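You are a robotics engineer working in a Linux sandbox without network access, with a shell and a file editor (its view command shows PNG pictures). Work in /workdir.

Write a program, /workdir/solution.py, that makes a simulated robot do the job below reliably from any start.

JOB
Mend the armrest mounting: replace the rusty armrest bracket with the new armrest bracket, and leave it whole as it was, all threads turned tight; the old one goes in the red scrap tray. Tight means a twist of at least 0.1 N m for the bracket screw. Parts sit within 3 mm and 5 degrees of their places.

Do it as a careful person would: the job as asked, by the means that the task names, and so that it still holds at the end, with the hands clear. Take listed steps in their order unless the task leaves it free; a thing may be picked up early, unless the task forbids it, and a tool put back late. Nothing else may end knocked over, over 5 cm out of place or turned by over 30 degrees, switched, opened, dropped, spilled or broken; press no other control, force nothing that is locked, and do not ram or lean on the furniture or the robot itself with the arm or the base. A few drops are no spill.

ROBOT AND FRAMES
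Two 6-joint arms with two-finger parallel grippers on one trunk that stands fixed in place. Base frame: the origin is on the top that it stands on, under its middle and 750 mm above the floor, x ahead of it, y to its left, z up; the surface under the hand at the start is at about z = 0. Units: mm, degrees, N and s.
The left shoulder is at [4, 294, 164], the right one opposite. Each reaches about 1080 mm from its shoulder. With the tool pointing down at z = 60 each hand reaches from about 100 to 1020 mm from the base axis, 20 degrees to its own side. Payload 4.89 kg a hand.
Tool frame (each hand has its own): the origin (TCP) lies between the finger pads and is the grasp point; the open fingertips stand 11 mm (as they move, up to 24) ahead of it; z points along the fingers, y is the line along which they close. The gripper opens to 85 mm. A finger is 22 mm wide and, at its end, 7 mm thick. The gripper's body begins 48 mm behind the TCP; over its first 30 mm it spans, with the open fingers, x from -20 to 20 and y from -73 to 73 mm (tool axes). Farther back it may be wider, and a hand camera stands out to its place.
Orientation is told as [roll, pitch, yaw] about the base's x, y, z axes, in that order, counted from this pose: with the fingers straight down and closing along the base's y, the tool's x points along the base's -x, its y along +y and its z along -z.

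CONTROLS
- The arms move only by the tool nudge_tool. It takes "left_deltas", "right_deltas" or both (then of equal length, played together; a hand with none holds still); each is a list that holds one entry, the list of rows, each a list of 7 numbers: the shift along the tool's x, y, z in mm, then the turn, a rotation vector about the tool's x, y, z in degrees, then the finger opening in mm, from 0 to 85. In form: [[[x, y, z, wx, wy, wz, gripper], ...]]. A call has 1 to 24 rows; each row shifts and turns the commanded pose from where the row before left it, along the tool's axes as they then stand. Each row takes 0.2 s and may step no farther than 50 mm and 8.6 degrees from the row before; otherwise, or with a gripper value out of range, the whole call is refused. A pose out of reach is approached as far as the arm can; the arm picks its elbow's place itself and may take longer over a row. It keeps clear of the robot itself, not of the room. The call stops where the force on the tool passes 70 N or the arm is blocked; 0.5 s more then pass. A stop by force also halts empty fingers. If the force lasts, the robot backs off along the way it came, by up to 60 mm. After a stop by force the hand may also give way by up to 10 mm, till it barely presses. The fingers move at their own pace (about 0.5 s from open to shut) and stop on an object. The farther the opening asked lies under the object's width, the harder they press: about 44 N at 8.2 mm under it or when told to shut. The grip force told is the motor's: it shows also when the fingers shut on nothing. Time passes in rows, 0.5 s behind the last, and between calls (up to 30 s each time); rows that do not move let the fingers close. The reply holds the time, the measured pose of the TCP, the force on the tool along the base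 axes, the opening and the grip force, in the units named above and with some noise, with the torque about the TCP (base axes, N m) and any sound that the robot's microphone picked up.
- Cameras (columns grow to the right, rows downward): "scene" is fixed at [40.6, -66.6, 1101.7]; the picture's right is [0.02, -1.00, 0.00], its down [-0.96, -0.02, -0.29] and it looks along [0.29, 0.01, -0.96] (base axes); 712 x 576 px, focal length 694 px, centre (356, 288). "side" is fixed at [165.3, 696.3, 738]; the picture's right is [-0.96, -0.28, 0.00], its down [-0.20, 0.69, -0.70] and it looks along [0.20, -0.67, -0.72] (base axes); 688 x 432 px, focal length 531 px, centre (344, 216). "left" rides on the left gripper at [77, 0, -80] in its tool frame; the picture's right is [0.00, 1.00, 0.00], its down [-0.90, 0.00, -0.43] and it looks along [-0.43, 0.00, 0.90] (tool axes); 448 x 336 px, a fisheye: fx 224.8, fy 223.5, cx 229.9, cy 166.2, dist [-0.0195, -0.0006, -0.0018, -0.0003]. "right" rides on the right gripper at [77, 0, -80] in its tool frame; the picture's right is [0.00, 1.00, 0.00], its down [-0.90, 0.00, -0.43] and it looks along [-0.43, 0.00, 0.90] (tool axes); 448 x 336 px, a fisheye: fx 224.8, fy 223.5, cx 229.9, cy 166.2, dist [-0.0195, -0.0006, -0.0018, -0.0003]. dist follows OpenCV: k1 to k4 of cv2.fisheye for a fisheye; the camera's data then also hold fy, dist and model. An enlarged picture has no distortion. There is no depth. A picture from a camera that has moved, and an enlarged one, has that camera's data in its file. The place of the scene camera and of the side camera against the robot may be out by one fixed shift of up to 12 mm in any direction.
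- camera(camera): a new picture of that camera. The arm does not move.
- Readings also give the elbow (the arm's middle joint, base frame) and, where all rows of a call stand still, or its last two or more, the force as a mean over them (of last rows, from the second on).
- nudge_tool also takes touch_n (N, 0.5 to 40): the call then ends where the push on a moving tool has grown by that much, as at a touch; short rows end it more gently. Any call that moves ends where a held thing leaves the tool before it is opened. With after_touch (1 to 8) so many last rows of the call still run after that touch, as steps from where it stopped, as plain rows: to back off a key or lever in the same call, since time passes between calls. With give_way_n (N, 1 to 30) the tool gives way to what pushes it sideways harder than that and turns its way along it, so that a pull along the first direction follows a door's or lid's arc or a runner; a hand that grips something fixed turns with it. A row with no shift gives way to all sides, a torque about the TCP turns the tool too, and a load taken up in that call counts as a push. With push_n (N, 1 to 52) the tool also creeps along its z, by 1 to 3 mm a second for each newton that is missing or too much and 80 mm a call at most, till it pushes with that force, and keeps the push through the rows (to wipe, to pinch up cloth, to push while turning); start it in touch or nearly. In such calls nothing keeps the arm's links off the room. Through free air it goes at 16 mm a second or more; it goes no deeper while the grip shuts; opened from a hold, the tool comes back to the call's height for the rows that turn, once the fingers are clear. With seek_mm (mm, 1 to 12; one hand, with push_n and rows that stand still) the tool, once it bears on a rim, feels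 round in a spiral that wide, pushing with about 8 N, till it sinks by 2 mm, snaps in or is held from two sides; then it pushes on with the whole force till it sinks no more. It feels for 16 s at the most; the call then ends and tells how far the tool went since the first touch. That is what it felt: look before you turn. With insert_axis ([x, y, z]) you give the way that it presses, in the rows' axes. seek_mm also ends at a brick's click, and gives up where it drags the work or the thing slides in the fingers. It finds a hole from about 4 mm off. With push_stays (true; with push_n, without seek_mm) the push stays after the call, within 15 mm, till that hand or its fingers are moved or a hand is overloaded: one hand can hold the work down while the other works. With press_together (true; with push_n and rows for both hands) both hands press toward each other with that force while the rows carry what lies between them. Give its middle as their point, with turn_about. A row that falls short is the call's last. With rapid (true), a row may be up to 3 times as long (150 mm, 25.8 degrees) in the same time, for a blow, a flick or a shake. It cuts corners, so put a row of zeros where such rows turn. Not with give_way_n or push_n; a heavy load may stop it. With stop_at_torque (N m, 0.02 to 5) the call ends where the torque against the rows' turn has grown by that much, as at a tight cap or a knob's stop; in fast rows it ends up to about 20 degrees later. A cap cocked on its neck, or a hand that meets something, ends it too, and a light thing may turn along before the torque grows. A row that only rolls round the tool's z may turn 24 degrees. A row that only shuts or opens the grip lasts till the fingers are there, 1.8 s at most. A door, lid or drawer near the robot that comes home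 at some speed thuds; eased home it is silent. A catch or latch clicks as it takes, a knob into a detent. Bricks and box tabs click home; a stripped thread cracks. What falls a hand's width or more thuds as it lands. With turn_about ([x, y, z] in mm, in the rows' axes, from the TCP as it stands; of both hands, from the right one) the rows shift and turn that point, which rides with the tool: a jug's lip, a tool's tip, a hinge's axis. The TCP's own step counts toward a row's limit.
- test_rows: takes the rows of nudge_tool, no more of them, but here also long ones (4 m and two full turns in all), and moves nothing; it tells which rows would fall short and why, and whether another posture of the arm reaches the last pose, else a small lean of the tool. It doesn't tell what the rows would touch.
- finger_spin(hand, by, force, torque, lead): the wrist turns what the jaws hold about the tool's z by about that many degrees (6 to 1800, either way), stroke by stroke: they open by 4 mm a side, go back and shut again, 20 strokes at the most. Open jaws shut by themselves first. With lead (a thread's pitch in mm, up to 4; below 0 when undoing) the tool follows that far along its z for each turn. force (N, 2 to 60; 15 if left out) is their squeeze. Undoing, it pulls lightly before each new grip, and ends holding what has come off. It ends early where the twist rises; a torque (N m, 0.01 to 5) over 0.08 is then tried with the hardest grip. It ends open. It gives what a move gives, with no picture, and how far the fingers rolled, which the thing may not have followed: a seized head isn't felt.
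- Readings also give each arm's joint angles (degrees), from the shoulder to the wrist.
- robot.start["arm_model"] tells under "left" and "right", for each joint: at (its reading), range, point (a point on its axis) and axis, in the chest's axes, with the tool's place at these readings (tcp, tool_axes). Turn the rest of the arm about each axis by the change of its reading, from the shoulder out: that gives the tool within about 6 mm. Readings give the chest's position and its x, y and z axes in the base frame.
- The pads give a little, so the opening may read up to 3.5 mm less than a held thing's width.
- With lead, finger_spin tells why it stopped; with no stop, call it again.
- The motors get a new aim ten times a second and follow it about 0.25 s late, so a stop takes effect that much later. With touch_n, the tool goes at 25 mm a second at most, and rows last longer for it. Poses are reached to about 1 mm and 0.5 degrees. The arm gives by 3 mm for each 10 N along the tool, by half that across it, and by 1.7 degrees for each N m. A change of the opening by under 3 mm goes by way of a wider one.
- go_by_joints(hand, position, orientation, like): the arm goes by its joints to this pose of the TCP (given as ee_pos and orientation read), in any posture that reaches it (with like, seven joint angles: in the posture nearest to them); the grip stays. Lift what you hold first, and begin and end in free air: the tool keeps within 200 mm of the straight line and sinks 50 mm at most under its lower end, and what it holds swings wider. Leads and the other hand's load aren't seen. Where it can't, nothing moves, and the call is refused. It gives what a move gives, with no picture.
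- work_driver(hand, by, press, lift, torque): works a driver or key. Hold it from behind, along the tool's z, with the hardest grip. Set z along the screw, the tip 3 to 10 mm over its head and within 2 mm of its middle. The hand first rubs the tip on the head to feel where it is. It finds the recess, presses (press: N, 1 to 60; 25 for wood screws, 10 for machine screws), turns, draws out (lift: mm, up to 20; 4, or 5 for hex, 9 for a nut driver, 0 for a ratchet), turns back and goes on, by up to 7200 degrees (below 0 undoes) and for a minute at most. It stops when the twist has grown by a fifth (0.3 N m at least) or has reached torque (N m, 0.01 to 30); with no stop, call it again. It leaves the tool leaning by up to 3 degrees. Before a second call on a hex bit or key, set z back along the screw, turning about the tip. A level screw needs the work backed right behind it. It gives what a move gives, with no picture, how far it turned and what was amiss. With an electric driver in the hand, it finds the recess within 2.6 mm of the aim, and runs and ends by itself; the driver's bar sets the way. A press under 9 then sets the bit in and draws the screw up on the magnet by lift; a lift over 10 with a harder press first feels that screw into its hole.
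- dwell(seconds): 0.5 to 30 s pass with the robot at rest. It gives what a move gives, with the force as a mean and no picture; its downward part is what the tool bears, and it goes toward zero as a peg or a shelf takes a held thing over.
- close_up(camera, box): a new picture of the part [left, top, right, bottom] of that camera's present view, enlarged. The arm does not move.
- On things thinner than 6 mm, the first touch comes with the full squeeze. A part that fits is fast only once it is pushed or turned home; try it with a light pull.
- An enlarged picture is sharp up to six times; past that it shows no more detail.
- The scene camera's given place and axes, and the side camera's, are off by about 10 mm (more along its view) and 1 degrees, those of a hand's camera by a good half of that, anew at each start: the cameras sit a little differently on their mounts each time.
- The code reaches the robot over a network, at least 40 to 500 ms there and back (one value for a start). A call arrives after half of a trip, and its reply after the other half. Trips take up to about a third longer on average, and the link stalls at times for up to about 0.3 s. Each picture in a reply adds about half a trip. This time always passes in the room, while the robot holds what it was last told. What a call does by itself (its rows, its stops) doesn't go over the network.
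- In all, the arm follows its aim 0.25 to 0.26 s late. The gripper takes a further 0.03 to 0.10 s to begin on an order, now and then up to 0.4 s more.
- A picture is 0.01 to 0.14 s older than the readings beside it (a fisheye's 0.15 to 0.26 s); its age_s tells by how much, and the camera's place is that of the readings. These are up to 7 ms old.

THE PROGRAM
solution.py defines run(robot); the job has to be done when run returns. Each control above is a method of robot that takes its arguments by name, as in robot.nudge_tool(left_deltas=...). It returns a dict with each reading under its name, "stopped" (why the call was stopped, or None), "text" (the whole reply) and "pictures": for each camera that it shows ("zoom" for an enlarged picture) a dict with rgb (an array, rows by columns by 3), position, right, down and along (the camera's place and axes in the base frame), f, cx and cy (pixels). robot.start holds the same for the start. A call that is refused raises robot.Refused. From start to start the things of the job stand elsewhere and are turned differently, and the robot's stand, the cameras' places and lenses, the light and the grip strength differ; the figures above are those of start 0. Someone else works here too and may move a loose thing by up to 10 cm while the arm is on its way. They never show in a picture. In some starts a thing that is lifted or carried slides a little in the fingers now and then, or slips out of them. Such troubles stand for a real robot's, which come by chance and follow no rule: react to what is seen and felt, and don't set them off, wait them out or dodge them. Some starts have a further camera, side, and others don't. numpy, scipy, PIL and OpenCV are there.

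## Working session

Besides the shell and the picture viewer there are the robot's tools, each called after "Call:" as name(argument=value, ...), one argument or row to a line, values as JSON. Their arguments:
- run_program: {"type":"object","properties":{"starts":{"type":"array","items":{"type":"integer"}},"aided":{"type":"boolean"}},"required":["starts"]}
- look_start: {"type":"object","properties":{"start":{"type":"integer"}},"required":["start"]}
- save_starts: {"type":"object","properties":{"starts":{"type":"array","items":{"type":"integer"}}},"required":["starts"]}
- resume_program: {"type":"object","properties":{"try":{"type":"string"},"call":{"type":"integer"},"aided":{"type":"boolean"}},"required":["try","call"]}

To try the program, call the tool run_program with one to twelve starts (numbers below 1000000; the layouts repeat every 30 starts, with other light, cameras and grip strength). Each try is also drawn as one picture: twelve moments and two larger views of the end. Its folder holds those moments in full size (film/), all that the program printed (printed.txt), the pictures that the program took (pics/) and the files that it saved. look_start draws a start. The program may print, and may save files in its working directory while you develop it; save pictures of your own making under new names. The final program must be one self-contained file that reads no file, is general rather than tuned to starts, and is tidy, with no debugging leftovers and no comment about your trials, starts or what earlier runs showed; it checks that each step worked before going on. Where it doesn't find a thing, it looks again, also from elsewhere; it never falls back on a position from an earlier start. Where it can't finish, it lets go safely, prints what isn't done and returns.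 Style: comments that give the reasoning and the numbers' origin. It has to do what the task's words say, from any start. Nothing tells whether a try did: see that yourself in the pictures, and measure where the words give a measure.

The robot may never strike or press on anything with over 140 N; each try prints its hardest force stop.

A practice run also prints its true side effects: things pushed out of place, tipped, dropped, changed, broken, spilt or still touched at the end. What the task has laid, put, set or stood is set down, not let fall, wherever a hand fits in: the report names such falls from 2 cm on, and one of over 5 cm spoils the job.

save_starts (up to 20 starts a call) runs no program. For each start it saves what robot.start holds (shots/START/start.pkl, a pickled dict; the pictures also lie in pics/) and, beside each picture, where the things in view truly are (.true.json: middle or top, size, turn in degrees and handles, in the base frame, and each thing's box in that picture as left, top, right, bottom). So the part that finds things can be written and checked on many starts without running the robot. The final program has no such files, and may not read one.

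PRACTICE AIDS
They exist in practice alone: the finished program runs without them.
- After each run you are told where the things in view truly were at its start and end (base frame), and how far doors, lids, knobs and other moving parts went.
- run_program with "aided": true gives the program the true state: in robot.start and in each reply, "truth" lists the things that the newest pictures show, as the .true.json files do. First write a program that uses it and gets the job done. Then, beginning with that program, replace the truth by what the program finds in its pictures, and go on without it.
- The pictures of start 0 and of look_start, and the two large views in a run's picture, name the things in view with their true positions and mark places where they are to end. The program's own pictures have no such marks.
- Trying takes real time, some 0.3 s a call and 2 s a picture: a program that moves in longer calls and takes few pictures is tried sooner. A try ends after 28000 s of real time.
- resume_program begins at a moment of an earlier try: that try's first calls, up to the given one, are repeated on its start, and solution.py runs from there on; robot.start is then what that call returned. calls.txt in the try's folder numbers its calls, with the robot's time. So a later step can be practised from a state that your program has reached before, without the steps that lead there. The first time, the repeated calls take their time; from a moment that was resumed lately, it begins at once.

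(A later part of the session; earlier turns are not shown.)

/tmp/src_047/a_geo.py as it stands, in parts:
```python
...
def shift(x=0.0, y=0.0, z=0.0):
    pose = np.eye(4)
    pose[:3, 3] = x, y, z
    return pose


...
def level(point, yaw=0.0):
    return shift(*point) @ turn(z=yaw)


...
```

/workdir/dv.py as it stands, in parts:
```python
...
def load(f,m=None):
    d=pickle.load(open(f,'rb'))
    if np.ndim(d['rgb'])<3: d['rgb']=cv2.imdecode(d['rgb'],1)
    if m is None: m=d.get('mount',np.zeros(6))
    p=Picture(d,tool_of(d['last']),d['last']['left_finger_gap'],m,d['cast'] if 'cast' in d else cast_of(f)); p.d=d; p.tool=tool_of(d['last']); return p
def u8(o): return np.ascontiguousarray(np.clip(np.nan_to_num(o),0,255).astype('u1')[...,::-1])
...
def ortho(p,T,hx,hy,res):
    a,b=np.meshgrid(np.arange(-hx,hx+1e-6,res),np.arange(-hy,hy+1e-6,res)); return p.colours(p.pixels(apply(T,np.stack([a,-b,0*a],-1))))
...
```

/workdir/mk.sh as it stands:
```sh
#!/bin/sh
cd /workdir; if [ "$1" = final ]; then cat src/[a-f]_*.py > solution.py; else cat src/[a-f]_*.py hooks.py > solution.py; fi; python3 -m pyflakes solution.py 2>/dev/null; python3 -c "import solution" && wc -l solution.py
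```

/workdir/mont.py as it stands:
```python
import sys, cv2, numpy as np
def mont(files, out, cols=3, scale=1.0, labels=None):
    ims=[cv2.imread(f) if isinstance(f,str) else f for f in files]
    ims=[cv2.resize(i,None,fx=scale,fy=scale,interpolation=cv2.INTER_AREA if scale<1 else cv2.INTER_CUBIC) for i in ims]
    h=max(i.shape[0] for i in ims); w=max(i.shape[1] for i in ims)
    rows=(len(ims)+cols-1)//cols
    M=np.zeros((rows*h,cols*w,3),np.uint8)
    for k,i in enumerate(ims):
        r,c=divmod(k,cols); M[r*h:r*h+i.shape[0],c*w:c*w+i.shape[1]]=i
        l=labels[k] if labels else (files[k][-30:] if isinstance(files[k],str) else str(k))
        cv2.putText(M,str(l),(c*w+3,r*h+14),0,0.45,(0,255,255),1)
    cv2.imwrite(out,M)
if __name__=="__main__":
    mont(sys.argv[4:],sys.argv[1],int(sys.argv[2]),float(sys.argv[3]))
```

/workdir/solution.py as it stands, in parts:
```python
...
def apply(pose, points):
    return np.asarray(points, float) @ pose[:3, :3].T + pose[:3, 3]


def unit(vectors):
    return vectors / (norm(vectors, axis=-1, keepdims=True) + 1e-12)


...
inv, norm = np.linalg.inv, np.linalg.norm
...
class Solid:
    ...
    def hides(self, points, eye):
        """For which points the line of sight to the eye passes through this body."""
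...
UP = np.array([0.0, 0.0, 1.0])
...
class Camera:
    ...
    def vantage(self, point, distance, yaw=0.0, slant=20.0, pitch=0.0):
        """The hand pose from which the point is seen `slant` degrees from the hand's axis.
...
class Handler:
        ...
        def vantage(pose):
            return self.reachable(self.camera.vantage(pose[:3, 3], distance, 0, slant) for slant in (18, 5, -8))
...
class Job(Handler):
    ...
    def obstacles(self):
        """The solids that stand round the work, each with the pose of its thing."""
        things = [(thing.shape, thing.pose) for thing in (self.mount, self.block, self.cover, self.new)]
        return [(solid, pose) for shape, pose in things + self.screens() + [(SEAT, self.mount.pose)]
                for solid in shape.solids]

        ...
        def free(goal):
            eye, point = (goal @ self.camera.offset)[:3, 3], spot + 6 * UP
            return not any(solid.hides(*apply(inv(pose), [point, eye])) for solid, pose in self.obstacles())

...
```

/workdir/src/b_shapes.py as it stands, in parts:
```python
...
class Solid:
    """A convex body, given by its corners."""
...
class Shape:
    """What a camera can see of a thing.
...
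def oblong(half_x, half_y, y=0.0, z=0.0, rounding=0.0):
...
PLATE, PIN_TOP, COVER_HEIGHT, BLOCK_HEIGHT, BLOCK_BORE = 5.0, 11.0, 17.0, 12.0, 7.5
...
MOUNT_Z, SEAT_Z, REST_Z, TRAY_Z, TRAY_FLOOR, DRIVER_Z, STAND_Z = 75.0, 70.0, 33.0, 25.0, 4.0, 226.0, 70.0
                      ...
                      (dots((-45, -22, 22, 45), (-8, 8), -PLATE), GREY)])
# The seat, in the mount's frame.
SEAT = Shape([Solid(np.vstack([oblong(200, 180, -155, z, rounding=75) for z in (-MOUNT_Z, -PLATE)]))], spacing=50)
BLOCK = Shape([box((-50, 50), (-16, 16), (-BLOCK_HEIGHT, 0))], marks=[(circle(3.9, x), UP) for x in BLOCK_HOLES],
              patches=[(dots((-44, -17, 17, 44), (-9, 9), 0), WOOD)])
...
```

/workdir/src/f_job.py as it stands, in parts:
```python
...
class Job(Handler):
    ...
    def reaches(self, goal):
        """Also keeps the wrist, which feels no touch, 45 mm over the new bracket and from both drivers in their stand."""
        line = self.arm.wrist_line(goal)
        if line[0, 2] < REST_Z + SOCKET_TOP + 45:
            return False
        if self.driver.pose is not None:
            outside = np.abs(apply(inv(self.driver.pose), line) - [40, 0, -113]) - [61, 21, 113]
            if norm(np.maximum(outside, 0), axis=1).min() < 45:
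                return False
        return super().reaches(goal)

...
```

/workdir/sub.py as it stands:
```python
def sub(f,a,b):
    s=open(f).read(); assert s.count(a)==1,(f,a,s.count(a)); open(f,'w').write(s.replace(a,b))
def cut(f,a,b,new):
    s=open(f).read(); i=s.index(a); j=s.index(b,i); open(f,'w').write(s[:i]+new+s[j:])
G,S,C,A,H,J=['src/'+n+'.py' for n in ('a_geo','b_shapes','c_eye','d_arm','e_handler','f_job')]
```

```bash
cd /workdir; sed -n 300,600p src/f_job.py
```

```text
    def at_home(self, screw):
        """Whether a screw stands in the hole in which it was left. If not, it counts as strayed."""
        if screw not in self.homes:
            return False
        base, head = self.homes[screw]
        self.arm.opening = 11 + SCREW_PLAY
        for yaw in (0, -35):
            hole = self.over_hole(base, at_height(head, 0))
            screw.pose = raised(hole, head[2, 3])
            self.go(raised(hole, 50) @ turn(z=yaw) @ DOWN)
            if self.stands(hole, head[2, 3]):
                return True
        del self.homes[screw]
        return False

    def take_screw(self, screw):
        """Sees to it that the screw hangs upright in the fingers."""
        if self.load and self.attempt >= 2:  # it sits badly, so it is better taken anew
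            self.lay_out()
        for _ in range(5):
            if not self.load and self.at_home(screw):
                self.seize(screw, screw.pose @ SCREW_GRASP, 11, SCREW_SQUEEZE)
                self.lift(22)
                del self.homes[screw]
            elif not self.load:
                self.recover(screw)
            if lean(DOWN @ self.grip) < 20:
                return
            if lean(STAND_UP @ self.grip) < 22 and apply(self.grip, SCREW_TIP)[0] < -16:  # 5 mm past the pads
                self.stand_up(screw)
            else:
                self.lay_out()
        raise Trouble('the screw has not come upright')

    def insert(self, hole, height, attitude):
        """Stands the screw that is held in a hole, with its head at this height."""
        depth = SCREW_LENGTH - height
        self.set_down(raised(hole, -depth) @ attitude @ shift(z=SCREW_LENGTH), depth, depth - 2.5, SCREW_TIP, force=3)

    def move_screw(self, screw, base, hole, height):
        self.take_screw(screw)
        place = self.over_hole(base, hole)
        self.insert(place, height, np.eye(4))
        self.homes[screw] = base, raised(hole, height)
        if not self.stands(place, height) and not self.at_home(screw):
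            raise Trouble('the screw does not stand in its hole')

    # ------------------------------------------------- a screw that has got away

    def brass_spots(self, screw):
        """Places where wide looks from two sides agree on a speck of brass that is none of the other screws."""
        others = np.array([pose[:3, 3] for shape, pose in self.screens() if shape is SCREW]).reshape(-1, 3)
        near = screw.pose[:2, 3] + [(0, 0), (0, 120), (-90, -60), (80, 60), (0, 240)]
        drivers, earlier = apply(self.driver.pose, [40, 0, 0])[:2], []
        for picture in self.wide_looks([*near, *LOOKOUTS], 220):
            size = 11 * picture.focal / (picture.eye[2] - SEAT_Z / 2)
            lines = [(picture.eye, sight) for sight in picture.specks(size, 7)
                     if all(norm(np.cross(others - picture.eye, sight), axis=1) > 9)]
            for line, other in product(lines, earlier):
                if norm(np.cross(line[1], other[1])) > 0.12:  # else the crossing tells no height
                    spot, miss = crossing([line, other])
                    # A close look needs 200 mm of room from the drivers, whose yellow also passes for brass.
                    if miss < 2 and -12 < spot[2] < MOUNT_Z + SOCKET_TOP + 15 and norm(spot[:2] - drivers) > 200:
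                        yield spot
            earlier += lines

    def obstacles(self):
        """The solids that stand round the work, each with the pose of its thing."""
        things = [(thing.shape, thing.pose) for thing in (self.mount, self.block, self.cover, self.new)]
        return [(solid, pose) for shape, pose in things + self.screens() + [(SEAT, self.mount.pose)]
                for solid in shape.solids]

    def close_looks(self, spot):
        """Pictures of a spot from three sides, as far apart as a free view allows; slanting, if it lies under something."""
        def free(goal):
            eye, point = (goal @ self.camera.offset)[:3, 3], spot + 6 * UP
            return not any(solid.hides(*apply(inv(pose), [point, eye])) for solid, pose in self.obstacles())

        for pitch, farther in ((0, 0), (15, 40)):
            goals = [self.camera.vantage(spot, max(230, 240 - spot[2]) + farther, yaw, 27, pitch)
                     for yaw in range(-150, 91, 15)]
            goals = list(filter(free, goals))
            if len(goals) >= 5:
                break
        for goal in [goals[1], goals[len(goals) // 2], goals[-2]] if len(goals) >= 5 else []:
            if self.reaches(goal):
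                self.go(goal)
                yield self.camera.take(spot, 24)

    def find_stray(self, screw):
        self.arm.opening, tried = 60, []
        for spot in self.brass_spots(screw):
            if any(norm(spot - other) < 12 for other in tried):
                continue
            tried.append(spot)
            pictures = list(self.close_looks(spot))
            guesses = [shift(*spot) @ attitude @ shift(z=SCREW_LENGTH / 2) for attitude in ATTITUDES]
            pose = match_brass(SCREW, pictures, guesses, 15) if pictures else None
            # Wood mirrored in steel looks like brass, but it does not rest on anything.
            if pose is not None and np.abs(apply(pose, SCREW.points)[:, 2].min() - FLOORS).min() < 3.5:
                return pose
        raise Unfinished('a screw is lost')

    def clashes(self, grasp, opening):
        """How many points of the hand would meet the things that are known, on its way to a grasp."""
        way = [raised(grasp @ shift(z=-off), up) for off, up in ((0, 3), (25, 0), (50, 0), (RUN_IN, 0), (RUN_IN, 35))]
        points = np.vstack([apply(pose, hand_points(round(opening))) for pose in way])
        return sum(np.sum(solid.holds(apply(inv(pose), points), 1.0)) for solid, pose in self.obstacles())

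    def recover(self, screw):
        """Finds a stray screw and picks it up as it stands or lies, by a grasp that has room."""
        def drawbacks(choice):
            return self.clashes(*choice[:2]) + sum(10 * (norm(between(choice[0], old)) < 20) for old in self.fumbles)

        arm, screw.pose = self.arm, self.find_stray(screw)
        for grasp, opening, width in sorted(stray_grasps(screw.pose), key=drawbacks):
            ready = grasp @ shift(z=-RUN_IN)
            over = at_height(ready, max(ready[2, 3], self.height() + 20))
            if self.reaches(grasp) and self.reaches(over):
                self.fumbles.append(grasp)
                arm.opening = opening
                self.go(over)
                if arm.move(ready, pace=5, touch=12):
                    raise Trouble('the hand met something on the way to the screw')
                if lean(screw.pose) < 1:  # a screw that is round has no heading of its own
                    screw.pose = level(screw.pose[:3, 3], heading(grasp))
                self.seize(screw, grasp, width, width - 6.0)
                arm.move(grasp @ shift(z=-15), pace=3)
                arm.move(ready, pace=10)
                self.fumbles.clear()
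                return
        raise Unfinished('a screw lies out of reach')

    def lay_out(self):
        """Lays the screw that is held in the middle of the seat: on its side, its tip away from the robot."""
        def drawbacks(hand):
            tip = -(hand @ self.grip)[:3, 2]
            return round(3 * abs(tip[2] + 0.1)), tip[0] < 0.7 * norm(tip[:2])

        # Within these leans the gripper's body and its camera stay over the parked cover.
        arm, place = self.arm, raised(self.mount.pose @ SPARE_PLACE, 50)[:3, 3]
        hands = [level(place, yaw) @ turn(y=angle) @ DOWN
                 for angle in (0, 25, -25, 50) for yaw in sorted(range(-150, 121, 30), key=abs)]
        hand = self.reachable(sorted(hands, key=drawbacks))
        self.go(hand)
        arm.move(raised(hand, -35), pace=2, touch=3)
        arm.fingers(self.width + SCREW_PLAY)
        self.load.pose, self.load = arm.pose @ self.grip, None
        arm.rise(50)

    def stand_up(self, screw):
        """Stands a screw that is held lying in the bracket's near hole, which is free while one is on its way.

        The hand leans over, camera up and away from the shoulder, so that the wrist stays high.
        """
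        hole = shift(SCREW_HOLES[0])
        place = self.over_hole(self.mount, hole)
        self.arm.rise(90, pace=30)
        hand = self.reachable(raised(place, 20) @ turn(z=yaw) @ STAND_UP @ shift(z=-20)
                              for yaw in (-90, -70, -110, -45))
        held = hand @ self.grip
        self.insert(place, LOOSE, shift(*-held[:3, 3]) @ held)
        self.homes[screw] = self.mount, raised(hole, LOOSE)
        self.arm.rise(90, pace=30)

    # --------------------------------------------------------------- the driver

    def take_driver(self):
        if not self.load:
            self.pick(self.driver, DRIVER_GRASPS, 42, 65)
            self.stand.pose = at_height(self.driver.pose, STAND_Z)
            self.lift(DRIVER_Z - 20)

    def return_driver(self):
        self.take_driver()
        seat = shift(z=DRIVER_Z - STAND_Z)
        self.go(raised(self.stand.pose @ seat, DRIVER_Z - 20) @ inv(self.grip))
        stand = self.find(self.stand, self.beside(seat, (12, 0, STAND_BORE + 30)))
        self.set_down(stand @ seat, STAND_BORE, 8, (0, 0, -DRIVER_LENGTH), force=6)

    def set_bar(self, inward):
        """The right hand pushes the driver's bar across: with its green end in, it drives in."""
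        helper = self.helper
        self.go(MEETING @ inv(self.grip))
        self.inspect()
        # The open fingers come level round the bar, 3 mm under its middle to stay clear of the body.
        fork = self.arm.pose @ self.grip @ shift(z=-BAR_DEPTH - 3) @ turn(y=-80) @ DOWN
        ready = fork @ shift(z=-120)
        helper.move(shift(60, -60, 0) @ ready, ready)

        def drives_in():
            picture = self.helper_camera.take(fork[:3, 3], 45)
            red, green = (np.sum(picture.likeness(picture.rgb, colour) > 0.75) for colour in (RED, GREEN))
            return bool(red > green)

        self.way = drives_in()
        if self.way != inward:
            helper.move(fork, pace=20)
            helper.move(fork @ shift(y=-21 if inward else 21), pace=1.5, touch=8)
            helper.move(fork, ready, pace=20)
            self.way = drives_in()
        helper.move(shift(60, -60, 0) @ ready, RIGHT_PARK)
        if self.way != inward:
            raise Trouble("the driver's bar has not gone across")

    def drive(self, screw, inward):
        """Sets the bit in a screw's recess and presses, which starts the motor, till the screw moves no more."""
        self.take_driver()
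        if self.way != inward:
            self.set_bar(inward)
        arm, head = self.arm, self.homes[screw][1]
        seat = head @ shift(z=DRIVER_LENGTH)
        mount = self.find(self.mount, self.beside(seat, (55, 0, 25)))
        self.go(raised(mount @ seat, 12) @ inv(self.grip))
        self.inspect()
        arm.move(raised(mount @ seat, 7) @ inv(self.grip), pace=5)
        # The driver's swing between the pads is what the camera tells least well, so a miss is made up along x.
        for aside in (0, -3, 3):
            if self.run_screw(screw, shift(aside) @ mount, inward):
                return
        raise Trouble('the screw has not followed the driver')

    def run_screw(self, screw, mount, inward):
        """One go with the driver. Tells whether the screw has ended where it should."""
        arm, head = self.arm, self.homes[screw][1]
        tip, top = apply(self.grip, [0, 0, -DRIVER_LENGTH]), (mount @ head)[:3, 3]

        def standing():
            """How far the screw stands out of its thread, if the bit is in its recess."""
            return apply(arm.pose, tip)[2] + RECESS - mount[2, 3] - HEAD_HEIGHT

        arm.bring(tip, top + 3 * UP, pace=3)
        self.homes[screw] = self.mount, at_height(head, LOOSE)  # as high as it may stand from now on
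        if not arm.bring(tip, top - (head[2, 3] + 2) * UP, pace=1, touch=3):
            raise Trouble('the bit met no screw')
        before = standing()
        stopped = self.drive_in() if inward else self.drive_out()
        after = standing()
        arm.rise(15, pace=5)
        # A bit that rides on the head's rim also stands high, but it does not rise.
        out = after > (THREAD / 2 if after > before + 2.5 else THREAD - 1)
        if not (after < THREAD / 3 if inward else out):
            return False
        if not stopped:
            raise Trouble('the screw has not come to its stop')
        self.homes[screw] = self.mount, at_height(head, HEAD_HEIGHT if inward else LOOSE)
        return True

    def drive_out(self):
        """Keeps a steady push while the screw rises. Tells whether it has ceased to rise."""
        arm, heights = self.arm, []
        for _ in range(6):
            arm.nudge([arm.aim] * 20, push_n=12, insert_axis=[float(c) for c in -arm.aim[2, :3]])
            heights.append(arm.pose[2, 3])
            if len(heights) > 1 and abs(heights[-1] - heights[-2]) < 0.6:
                return True
        return False

    def drive_in(self):
        """Follows the screw down a millimetre at a time. Tells whether it has come to a stop.

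        The motor runs from a push of 7 N on and the arm gives, so the screw sets the pace. Once it is
        home, the twist leaps to about 0.5 N m and lifts the bit out of the recess: the wrist feels that
        twist, or the push that builds up. To push on would only hammer the driver up in the fingers.
        """
        arm = self.arm
        idle_force, idle_torque, stalls = arm.force[2], arm.torque[2], 0
        for _ in range(20):
            pace = 0 if arm.force[2] - idle_force > 11.5 else 0.25
            arm.nudge([raised(arm.aim, -pace * row) for row in (1, 2, 3, 4)])
            stalls += pace == 0
            if arm.torque[2] - idle_torque > TIGHT or stalls == 2:
                return True
        return False


def run(robot):
    job = Job(robot)
    steps = list(job.steps())
    for done, (words, action, *arguments) in enumerate(steps):
        try:
            job.persist(action, *arguments)
        except Unfinished as reason:
            print('stopped:', reason)
            print('not done:', '; '.join(step[0] for step in steps[done:]))
            job.give_up()
            return
        print('done:', words)
    job.arm.move(at_height(job.arm.aim, 300))
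```

```bash
cd /workdir; cat t30.py; cat dv.py; cat hooks.py; cat x11.py; cat x10.py; cat f.sh; ls runs | tail -20; df -h /workdir | tail -1
```

```text
exec(open('t21.py').read().split("for name,m,pose")[0])
import dv
j=J((405,-95),[]); cam=Camera.__new__(Camera); cam.offset=dv._offset(); cam.take=lambda *a:0; j.camera=cam; j.reaches=lambda g:True
for p in ((24,57,8),(24,59,30),(-79,39,12),(0,67,5),(0,50,5),(0,40,5),(60,33,5),(50,130,5),(20,10,78),(20,10,72),(0,-60,72)):
    G=[]; j.go=G.append; list(j.close_looks(np.array(p)+[405,-95,0.])); print(p,[(round(heading(g)),round(180-lean(g)),round(g[2,3])) for g in G])
M=pickle.load(open('runs/050_start11/moves.pkl','rb'))
for m in M:
    if 254<m[8]<270: print(m[8],m[5],m[3][:3,3],round(heading(m[3])),round(180-lean(m[3])),between(m[3],m[4]))
p=load('runs/050_start8/p035.pkl'); ims=[draw(p,[(SEAT,level([355,-45,75]))],600/max(p.rgb.shape))]
p=load('runs/050_start8/p036.pkl'); ims+=[draw(p,[],600/max(p.rgb.shape))]
for k,p in enumerate((load('runs/050_start8/p035.pkl'),p)):
    z=600/max(p.rgb.shape)
    for zz in (-5,-40,-75): cv2.polylines(ims[k],[(p.pixels(apply(level([355,-45,75]),oblong(200,180,-155,zz,rounding=75)))*z).astype(np.int32)],True,(0,255,255))
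mont(ims,'v/a.png',2,1)
"""offline helpers"""
import pickle,glob,numpy as np,cv2
from mont import mont
for f in sorted(glob.glob('/workdir/src/[a-f]_*.py')): exec(compile(open(f).read(),f,'exec'))
def tool_of(l,h='left'):
    T=shift(*l[h+'_ee_pos']); T[:3,:3]=Rotation.from_euler('xyz',l[h+'_orientation'],degrees=True).as_matrix(); return T@DOWN
import re,types
@cache
def _cast(s):
    g=glob.glob(f'/workdir/shots/{s}/start.pkl')
    if not g: return np.zeros(2)
    st=pickle.load(open(g[0],'rb')); return Camera(types.SimpleNamespace(robot=types.SimpleNamespace(start=st),side='left',pose=tool_of(st))).cast
def cast_of(f): return _cast(int(re.search(r'start(\d+)',f).group(1)))
def load(f,m=None):
    d=pickle.load(open(f,'rb'))
    if np.ndim(d['rgb'])<3: d['rgb']=cv2.imdecode(d['rgb'],1)
    if m is None: m=d.get('mount',np.zeros(6))
    p=Picture(d,tool_of(d['last']),d['last']['left_finger_gap'],m,d['cast'] if 'cast' in d else cast_of(f)); p.d=d; p.tool=tool_of(d['last']); return p
def u8(o): return np.ascontiguousarray(np.clip(np.nan_to_num(o),0,255).astype('u1')[...,::-1])
def draw(p,items,z=1.5,grip=False,gain=1.):
    im=cv2.resize(u8(np.asarray(p.d['rgb'],float)*gain),None,fx=z,fy=z,interpolation=cv2.INTER_CUBIC)
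    for sh,T in items:
        e=Edges(p,sh,T,.7); px=p.pixels(apply(T,e.points)); ok=(np.abs(e.misses(T))<np.maximum(.4,e.scale))&(e.clear>.3)
        for q,o in zip(px,ok): cv2.circle(im,tuple(((q+.5)*z*16-8).astype(int).tolist()),int(8*z),(0,255,0) if o else (255,0,255),-1,cv2.LINE_AA,4)
    if grip:
        for T,s in p.screens[1:]:
            for a,b,_,_ in s.edges():
                u=p.pixels(apply(T,[a,b]))*z; cv2.line(im,tuple(u[0].astype(int).tolist()),tuple(u[1].astype(int).tolist()),(255,255,0),1)
    return im
def ortho(p,T,hx,hy,res):
    a,b=np.meshgrid(np.arange(-hx,hx+1e-6,res),np.arange(-hy,hy+1e-6,res)); return p.colours(p.pixels(apply(T,np.stack([a,-b,0*a],-1))))
def tpose(t):
    n=t['name']; c=np.array(t['centre'],float); y=t['yaw']
    if 'armrest bracket' in n: return level(c,y+90)@shift(0,-25,-4)
    if n=='screw cover': return level(c,y+90)@shift(z=-8.5)
    if n=='screw block': return level(c,y)@shift(z=6)
    if 'tray' in n: return level([c[0],c[1],25],y+90)
    if n.startswith('electric'): return level(c,y)@shift(z=67)
np.set_printoptions(precision=2,suppress=True,linewidth=170)
import json
@cache
def _offset():
    st=pickle.load(open('/workdir/shots/0/start.pkl','rb')); return inv(tool_of(st))@told_pose(st['pictures']['left'])
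def raw(run,n,gap=48,cast=np.zeros(2)):
    f=f'/workdir/runs/{run}/pics/{n:03d}_zoom'; d=json.load(open(f+'.json')); d['rgb']=cv2.imread(f+'.png')[...,::-1]
    tool=told_pose(d)@inv(_offset()); p=Picture(d,tool,gap,np.zeros(6),cast); p.d=d; p.tool=tool; return p


# ---------------------------------------------------------------- dev hooks
import pickle, time
np.set_printoptions(precision=1, suppress=True, linewidth=200)
class Spy:
    def __init__(s, robot):
        s.robot = robot; s.start = robot.start; s.last = robot.start; s.Refused = robot.Refused; s.n = 0; s.calls = 0; s.truth = robot.start.get('truth'); s.tag = ''
        if 'left' not in s.start.get('pictures', {}):
            s.start = dict(s.start, pictures={h: robot.camera(camera=h)['pictures'][h] for h in ('left', 'right')})
        if 'arm_model' not in s.start: s.start['arm_model'] = dict(left=dict(point=[[60, 420, 0]]), right=dict(point=[[60, -420, 0]]))
    def __getattr__(s, name):
        def call(**k):
            r = getattr(s.robot, name)(**k); s.calls += 1
            if 'left_ee_pos' in r: s.last = r
            if name == 'close_up':
                s.n += 1; s.truth = r.get('truth'); p = r['pictures']['zoom']
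                d = dict(p, last={a: b for a, b in s.last.items() if a not in ('pictures', 'truth')}, truth=s.truth, mount=MOUNT[0], cast=CAST[k['camera']], side=k['camera'])
                d['rgb'] = cv2.imencode('.png', p['rgb'])[1]
                pickle.dump(d, open('p%03d.pkl' % s.n, 'wb'))
            elif name != 'test_rows':
                for l in r['text'].split('\n'):
                    if l.startswith('heard'): print('      >', l, 't', r['t'])
            return r
        return call
    def st(s, tag='', h='left'):
        l = s.last; print('     ', tag, 't', l['t'], l[h+'_ee_pos'], l[h+'_orientation'], 'F', l[h+'_wrist_force'], 'T', l[h+'_ft_torque'], 'gap', l[h+'_finger_gap'], (l['stopped'] or '')[-40:] if tag not in ('touch',) else '')
MOUNT = [np.zeros(6)]
SPY = [None]; CAST = {}
_cinit = Camera.__init__
def cinit(self, arm): _cinit(self, arm); CAST[arm.side] = self.cast
Camera.__init__ = cinit
NAMES = {id(v): k for k, v in list(globals().items()) if isinstance(v, Shape)}
def true_poses(shape):
    n = NAMES[id(shape)]; out = []
    for t in SPY[0].truth or []:
        if 'centre' not in t: continue
        c = np.array(t['centre'], float); y = t.get('yaw', 0); m = t['name']
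        if (m == 'armrest bracket' and n == 'NEW') or (m == 'rusty armrest bracket' and n in ('RUSTY', 'COVERED')): out.append((c, (0, 25, 4), t))
        if m == 'screw cover' and n == 'COVER': out.append((c, (0, 0, 8.5), t))
        if m == 'screw block' and n == 'BLOCK': out.append((c, (0, 0, -6), t))
        if m == 'red scrap tray' and n == 'TRAY': out.append((c, (0, 0, -12.5), t))
        if m == 'tool block' and n == 'STAND': out.append((c, (42, 0, -35), t))
        if m == 'typist seat' and n == 'BARE': out.append((c, (0, -155, -32), t))
        if m == 'bracket screw' and n == 'SCREW': out.append((c, (0, 0, -7.5), t))
        if m == 'electric cross screwdriver shaft' and n == 'DRIVER' and t.get('pivot'): out.append((np.array(t['pivot'], float), (0, 0, -220), t))
    return out
_fit = fit; LASTFIT = []
def fit(*a, **k):
    r = _fit(*a, **k); LASTFIT.append(round(float(r[1]), 2)); return r
_locate = locate; LOG = []
def locate(shape, picture, guesses, radius, doubt, *more):
    LASTFIT.clear(); t0 = time.process_time(); pose = _locate(shape, picture, guesses, radius, doubt, *more); n = NAMES[id(shape)]; s = SPY[0]
    LOG.append(dict(n=s.n, shape=n, pose=pose, guesses=guesses, radius=radius, doubt=doubt, screens=[(p, [k for k, v in globals().items() if isinstance(v, Shape) and so in v.solids][:1]) for p, so in picture.screens[5:]]))
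    pickle.dump(LOG, open('log.pkl', 'wb'))
    ref = pose if pose is not None else guesses[0]; T = sorted(true_poses(shape), key=lambda o: norm(apply(ref, o[1]) - o[0]))
    e = 'err %s tilt %s/%.0f' % (apply(ref, T[0][1]) - T[0][0], T[0][2].get('tilt'), lean(ref)) if T else ''
    tints = [round(picture.tint(apply(ref, p), c), 1) for p, c in shape.patches]
    print('   p%03d' % s.n, n, 'OK' if pose is not None else 'NONE', ref[:3, 3], '%.1f' % heading(ref), [LASTFIT[0], max(LASTFIT)], tints, e)
    return pose
_calibrate = calibrate
def calibrate(*a):
    r = _calibrate(*a); MOUNT[0] = r[0]; print('   calib', r[0], r[1][:3, 3], round(r[2], 2)); return r
_nudge = Arm.nudge; MOVES = []
def nudge(self, poses, **o):
    g0 = self.gap; a0 = self.aim; p0 = self.pose
    try: r = _nudge(self, poses, **o)
    except Trouble: SPY[0].st('STOP', self.side); raise
    MOVES.append((self.side, a0, p0, poses[-1], self.pose, len(poses), o, r, SPY[0].last['t'], self.force))
    if r or 'push_n' in o or (len(poses) == 1 and g0 - self.gap > 3): SPY[0].st('touch' if r else 'push' if o else 'grip', self.side)
    return r
Arm.nudge = nudge
_release = Handler.release
def release(self, pose):
    print('      release: off', between(pose, self.arm.pose @ self.grip)); _release(self, pose)
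Handler.release = release
_run = run
def run(robot):
    import builtins, io, traceback
    SPY[0] = Spy(robot); f = open('dev.txt', 'w'); P = builtins.print
    def pr(*a, **k):
        text = ' '.join(map(str, a))
        if not text.startswith(' '): text += '   [t %.0f, call %d]' % (SPY[0].last['t'], SPY[0].calls)
        P(text, file=f, flush=True)
        if not text.startswith((' ', 'done')): P(text[:170])
    globals()['print'] = pr
    try: _run(SPY[0])
    except Exception: pr(' ' + traceback.format_exc()); pr('CRASH', traceback.format_exc().split('\n')[-2])
    pickle.dump(MOVES, open('moves.pkl', 'wb'))
_drive_in = Job.drive_in
def drive_in(self):
    n = len(MOVES); r = _drive_in(self); print('      in:', ' '.join('%.1f/%.0f' % (m[4][2, 3], m[9][2]) for m in MOVES[n:]), 'T', self.arm.torque, r); return r
Job.drive_in = drive_in
_run_screw = Job.run_screw
def run_screw(self, screw, mount, inward):
    r = _run_screw(self, screw, mount, inward)
    if not r: print('MISS of the bit')
    return r
Job.run_screw = run_screw
_match = match_brass
def match_brass(shape, pictures, guesses, radius):
    pose = _match(shape, pictures, guesses, radius); s = SPY[0]; ref = pose if pose is not None else guesses[0]
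    T = sorted(true_poses(shape), key=lambda o: norm(apply(ref, o[1]) - o[0]))
    print('   p%03d' % s.n, 'BRASS', 'OK' if pose is not None else 'NONE', ref[:3, 3], 'tilt %.0f' % lean(ref), 'to %.0f' % bearing(-ref[:3, 2]), 'err %s tilt %s' % (apply(ref, T[0][1]) - T[0][0], T[0][2].get('tilt')) if T else '')
    return pose
def _say(name):
    f = getattr(Job, name)
    def g(self, *a): print('    --', name, 't', SPY[0].last['t'], 'call', SPY[0].calls); return f(self, *a)
    setattr(Job, name, g)
for _n in ('recover', 'lay_out', 'stand_up'): _say(_n)

# experiment: drop each screw on its real way, then let the normal step recover it
def drop(self, k):
    if SPY[0].last['t'] > 700: raise Unfinished('enough')
    rng = np.random.default_rng(int(abs(SPY[0].start['left_ee_pos'][0] * 10)) + 7 * k + 1)
    arm = self.arm; s = self.screws[k]; self.take_screw(s); m = self.mount.pose[:3, 3]
    a, b = arm.aim[:2, 3], m[:2] + [90, 185 + 34 * (1 - k)]
    share = (rng.uniform(0.2, 0.45), rng.uniform(0.45, 1.0), rng.uniform(0.02, 0.2))[k]
    x, y = a + share * (b - a)
    self.go(level([x, y, 140], 0) @ DOWN); arm.fingers(19); self.load = None; s.pose = level([x, y, 70]); arm.rise(60, pace=30)
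    print('  dropped', k, round(x - m[0]), round(y - m[1]))
_steps = Job.steps
def steps(self):
    S = list(_steps(self))
    yield from S[:6]
    for k in range(3):
        yield 'drop', self.drop, k
        yield S[6 + k]
Job.steps, Job.drop = steps, drop
_recover = Job.recover
def recover(self, s):
    if SPY[0].last['t'] > 900: raise Unfinished('too long')
    return _recover(self, s)
Job.recover = recover

# experiment: drop each screw on its way, then let the normal step recover it
def drop(self, k):
    rng = np.random.default_rng(int(abs(SPY[0].start['left_ee_pos'][0] * 10)) + k)
    arm = self.arm; s = self.screws[k]; self.take_screw(s); m = self.mount.pose[:3, 3]
    spots = [(m[0] + rng.uniform(-70, 90), m[1] + rng.uniform(-20, 45)), (m[0] + rng.uniform(10, 90), m[1] + rng.uniform(60, 160)), (m[0] + rng.uniform(40, 100), m[1] + rng.uniform(150, 200))]
    x, y = spots[2 - k]
    self.go(level([x, y, 138], 0) @ DOWN); arm.fingers(19); self.load = None; s.pose = level([x, y, 70]); arm.rise(60, pace=30)
    print('  dropped', k, round(x), round(y))
_steps = Job.steps
def steps(self):
    S = list(_steps(self))
    yield from S[:6]
    for k in range(3):
        yield 'drop', self.drop, k
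        yield S[6 + k]
    yield from S[9:]
Job.steps, Job.drop = steps, drop
#!/bin/sh
sed -e 's/  */ /g' -e 's/\[ /[/g' | cut -c1-${1:-140}
047_start221
048_start218
049_start0
049_start10
049_start11
049_start3
049_start5
049_start8
050_start10
050_start11
050_start13
050_start16
050_start19
050_start22
050_start25
050_start26
050_start28
050_start3
050_start5
050_start8
/dev/vda        252G  5.6G   76G   7% /
```

```bash
cd /workdir; cat > t31.py <<'E'
from dv import *
ims=[]
m=level([355,-45,75])
import os
for n in range(30,46):
    f='runs/050_start8/p%03d.pkl'%n
    if not os.path.exists(f): continue
    p=load(f); print(n,p.eye,p.rgb.shape,round(p.focal))
for f,z in (('runs/050_start8/p035.pkl',-5),('runs/050_start8/p035.pkl',-30),('runs/050_start8/p036.pkl',-5),('runs/050_start8/p036.pkl',-30)):
    p=load(f)
    im=u8(ortho(p,m@shift(0,-40,z),230,130,0.6)*1.3)
    def px(P): return np.column_stack([(P[:,0]+230)/0.6,(130-(P[:,1]+40))/0.6]).astype(np.int32)
    cv2.polylines(im,[px(oblong(200,180,-155,0,rounding=75))],True,(0,255,255))
    for y in (25,35,45): cv2.line(im,tuple(px(np.array([[-230,y]]))[0].tolist()),tuple(px(np.array([[-200,y]]))[0].tolist()),(0,0,255))
    ims.append(im)
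mont(ims,'v/a.png',2,1)
E
python3 t31.py
```

```text
30 [193.09 477.85 410.95] (448, 448, 3) 718
31 [182.14 475.39 391.46] (448, 448, 3) 537
32 [300.71 -41.72 225.61] (448, 448, 3) 277
33 [206.64 -41.71 209.43] (448, 448, 3) 1261
34 [252.72  11.54 506.06] (448, 448, 3) 411
35 [251.4  132.26 504.62] (448, 448, 3) 408
36 [172.69 252.6  272.01] (448, 448, 3) 1284
37 [ 86.31 150.85 272.14] (448, 448, 3) 1284
38 [162.29  41.71 272.33] (448, 448, 3) 1284
39 [ 88.98 173.81 235.41] (448, 448, 3) 1284
40 [  3.32  71.57 235.03] (448, 448, 3) 1284
41 [ 79.68 -37.4  234.61] (448, 448, 3) 1284
42 [332.89 124.1  298.02] (448, 448, 3) 1284
43 [247.03  23.48 298.82] (448, 448, 3) 1284
44 [322.28 -87.1  297.71] (448, 448, 3) 1284
45 [160.31 -48.75 503.63] (448, 448, 3) 410
```

View /workdir/v/a.png

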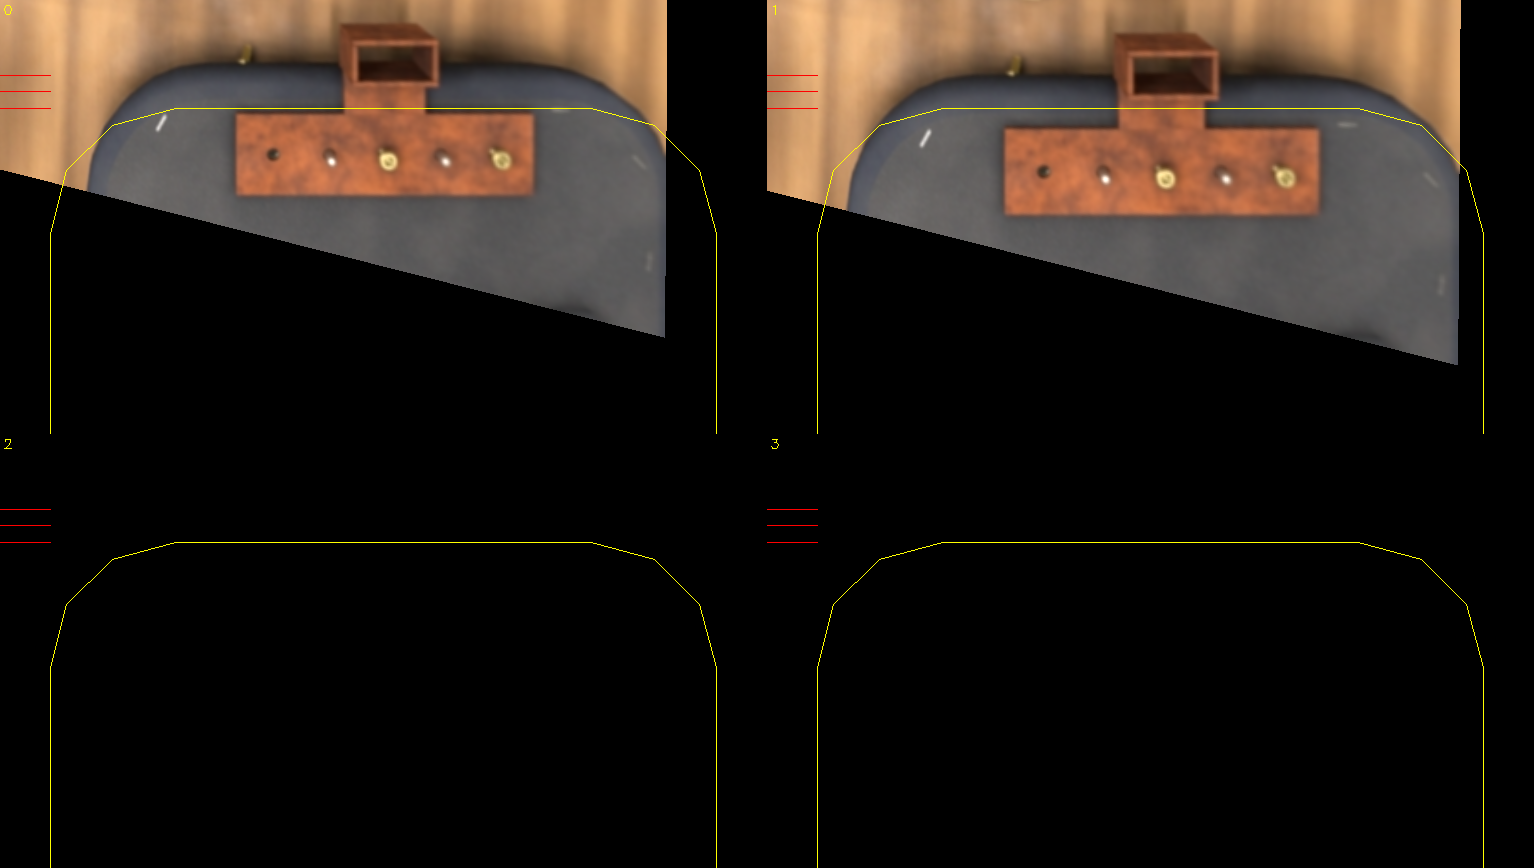

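```bash
cd /workdir; cat > e12.py <<'E'
from sub import *
cut(S,"# The seat, in the mount's frame.","BLOCK = Shape(","""# The seat, in the mount's frame; its side bulges.
SEAT = Shape([Solid(np.vstack([oblong(180 - inset, 200 - inset, -155, z, rounding=90 - inset)
                               for z, inset in ((-PLATE, 10), (-18, 0), (-50, 0), (-MOUNT_Z, 14))]))], spacing=50)
""")
sub(J,'''"""Also keeps the wrist, which feels no touch, 45 mm over the new bracket and from both drivers in their stand."""''','''"""Also keeps the wrist, which feels no touch, 45 mm over the new bracket and as far from both drivers."""''')
sub(J,'''"""Pictures of a spot from three sides, as far apart as a free view allows; slanting, if it lies under something."""''','''"""Pictures of a spot from three sides, as far apart as a free view allows; slanting, if it is overhung."""''')
E
python3 e12.py; ./mk.sh; awk 'length>120{print FILENAME": "FNR}' src/*.py; sed -i '/^M=pickle/,$d' t30.py; python3 t30.py; cat t21.py | head -30
```

```text
1714 solution.py
(24, 57, 8) [(-135, 0, 135), (-105, 0, 135), (-75, 0, 135)]
(24, 59, 30) [(-135, 0, 155), (-105, 0, 155), (-90, 0, 155)]
(-79, 39, 12) []
(0, 67, 5) [(-135, 0, 134), (-75, 0, 134), (-30, 0, 134)]
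(0, 50, 5) [(-135, 15, 152), (-75, 15, 152), (-15, 15, 152)]
(0, 40, 5) [(-135, 15, 152), (-90, 15, 152), (-45, 15, 152)]
(60, 33, 5) []
(50, 130, 5) [(-135, 0, 134), (-30, 0, 134), (75, 0, 134)]
(20, 10, 78) [(-135, 0, 203), (-30, 0, 203), (75, 0, 203)]
(20, 10, 72) [(-135, 0, 197), (-30, 0, 197), (75, 0, 197)]
(0, -60, 72) [(-135, 0, 197), (-30, 0, 197), (75, 0, 197)]
from dv import *
import time
class J(Job):
    def __init__(s,m,others):
        s.mount=Thing('',RUSTY,[0]); s.mount.pose=level([*m,75]); s.block=Thing('',BLOCK,[0]); s.block.pose=level([m[0]+60,m[1]+185,12],-90)
        s.cover=Thing('',COVER,[0]); s.cover.pose=s.mount.pose@COVER_PARK; s.new=Thing('',NEW,[0]); s.new.pose=level([200,100,33]); s.tray=Thing('',TRAY,[0]); s.tray.pose=level([280,350,25]); s.homes={}
def lying(p,b): return shift(*p)@turn(z=b)@turn(y=-75)
for name,m,pose in [('8',(355,-45),lying((433.4,142.7,5.9),-20)),('11',(405,-95),lying((435.9,61.5,5.7),50)),('6',(405,-45),lying((451.2,41.8,6),-80)),('1',(405,5),lying((488.5,154.5,5.7),110)),
   ('par',(405,5),lying((443.3,180,5.7),90)),('diag',(405,5),lying((443.3,180,5.7),135)),('wall',(405,5),lying((470,36,5.7),0)),('wall2',(405,5),lying((470,36,5.7),60)),('up',(405,5),level((443,180,15))),('head',(405,5),level((443,180,0))@turn(x=180)),('free',(405,5),lying((420,-190,76),10)),('plate',(405,5),lying((440,-25,76),10))]:
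    j=J(m,[]); t=time.time(); G=list(stray_grasps(pose)); C=[j.clashes(*g[:2]) for g in G]; o=np.argsort(C,kind='stable')
    print(name,len(G),'%.1fs'%(time.time()-t),'zero',sum(c==0 for c in C),[ (int(C[k]),round(heading(G[k][0])),round(180-lean(G[k][0])),round(G[k][1]),G[k][2]) for k in o[:4]])
```

```bash
cd /workdir; cat > e13.py <<'E'
from sub import *
cut(J,"        def free(goal):","        for goal in [goals[1]","""        def free(goal, spare):
            eye = (goal @ self.camera.offset)[:3, 3]
            point = spot + 6 * UP + spare * unit((eye - spot) * [1, 1, 0])
            return not any(solid.hides(*apply(inv(pose), [point, eye])) for solid, pose in self.obstacles())

        # The hand's pitch, the distance that this needs, and how much of the spot may be hidden.
        for pitch, farther, spare in ((0, 0, 0), (15, 40, 0), (15, 40, 14)):
            goals = [self.camera.vantage(spot, max(230, 240 - spot[2]) + farther, yaw, 27, pitch)
                     for yaw in range(-150, 91, 15)]
            goals = [goal for goal in goals if free(goal, spare)]
            if len(goals) >= 5:
                break
""")
E
python3 e13.py; ./mk.sh; python3 t30.py; cat x11.py >> solution.py
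```

```text
1716 solution.py
(24, 57, 8) [(-135, 0, 135), (-105, 0, 135), (-75, 0, 135)]
(24, 59, 30) [(-135, 0, 155), (-105, 0, 155), (-90, 0, 155)]
(-79, 39, 12) [(-120, 15, 155), (-75, 15, 155), (-30, 15, 155)]
(0, 67, 5) [(-135, 0, 134), (-75, 0, 134), (-30, 0, 134)]
(0, 50, 5) [(-135, 15, 152), (-75, 15, 152), (-15, 15, 152)]
(0, 40, 5) [(-135, 15, 152), (-90, 15, 152), (-45, 15, 152)]
(60, 33, 5) [(-135, 15, 152), (-105, 15, 152), (-75, 15, 152)]
(50, 130, 5) [(-135, 0, 134), (-30, 0, 134), (75, 0, 134)]
(20, 10, 78) [(-135, 0, 203), (-30, 0, 203), (75, 0, 203)]
(20, 10, 72) [(-135, 0, 197), (-30, 0, 197), (75, 0, 197)]
(0, -60, 72) [(-135, 0, 197), (-30, 0, 197), (75, 0, 197)]
```

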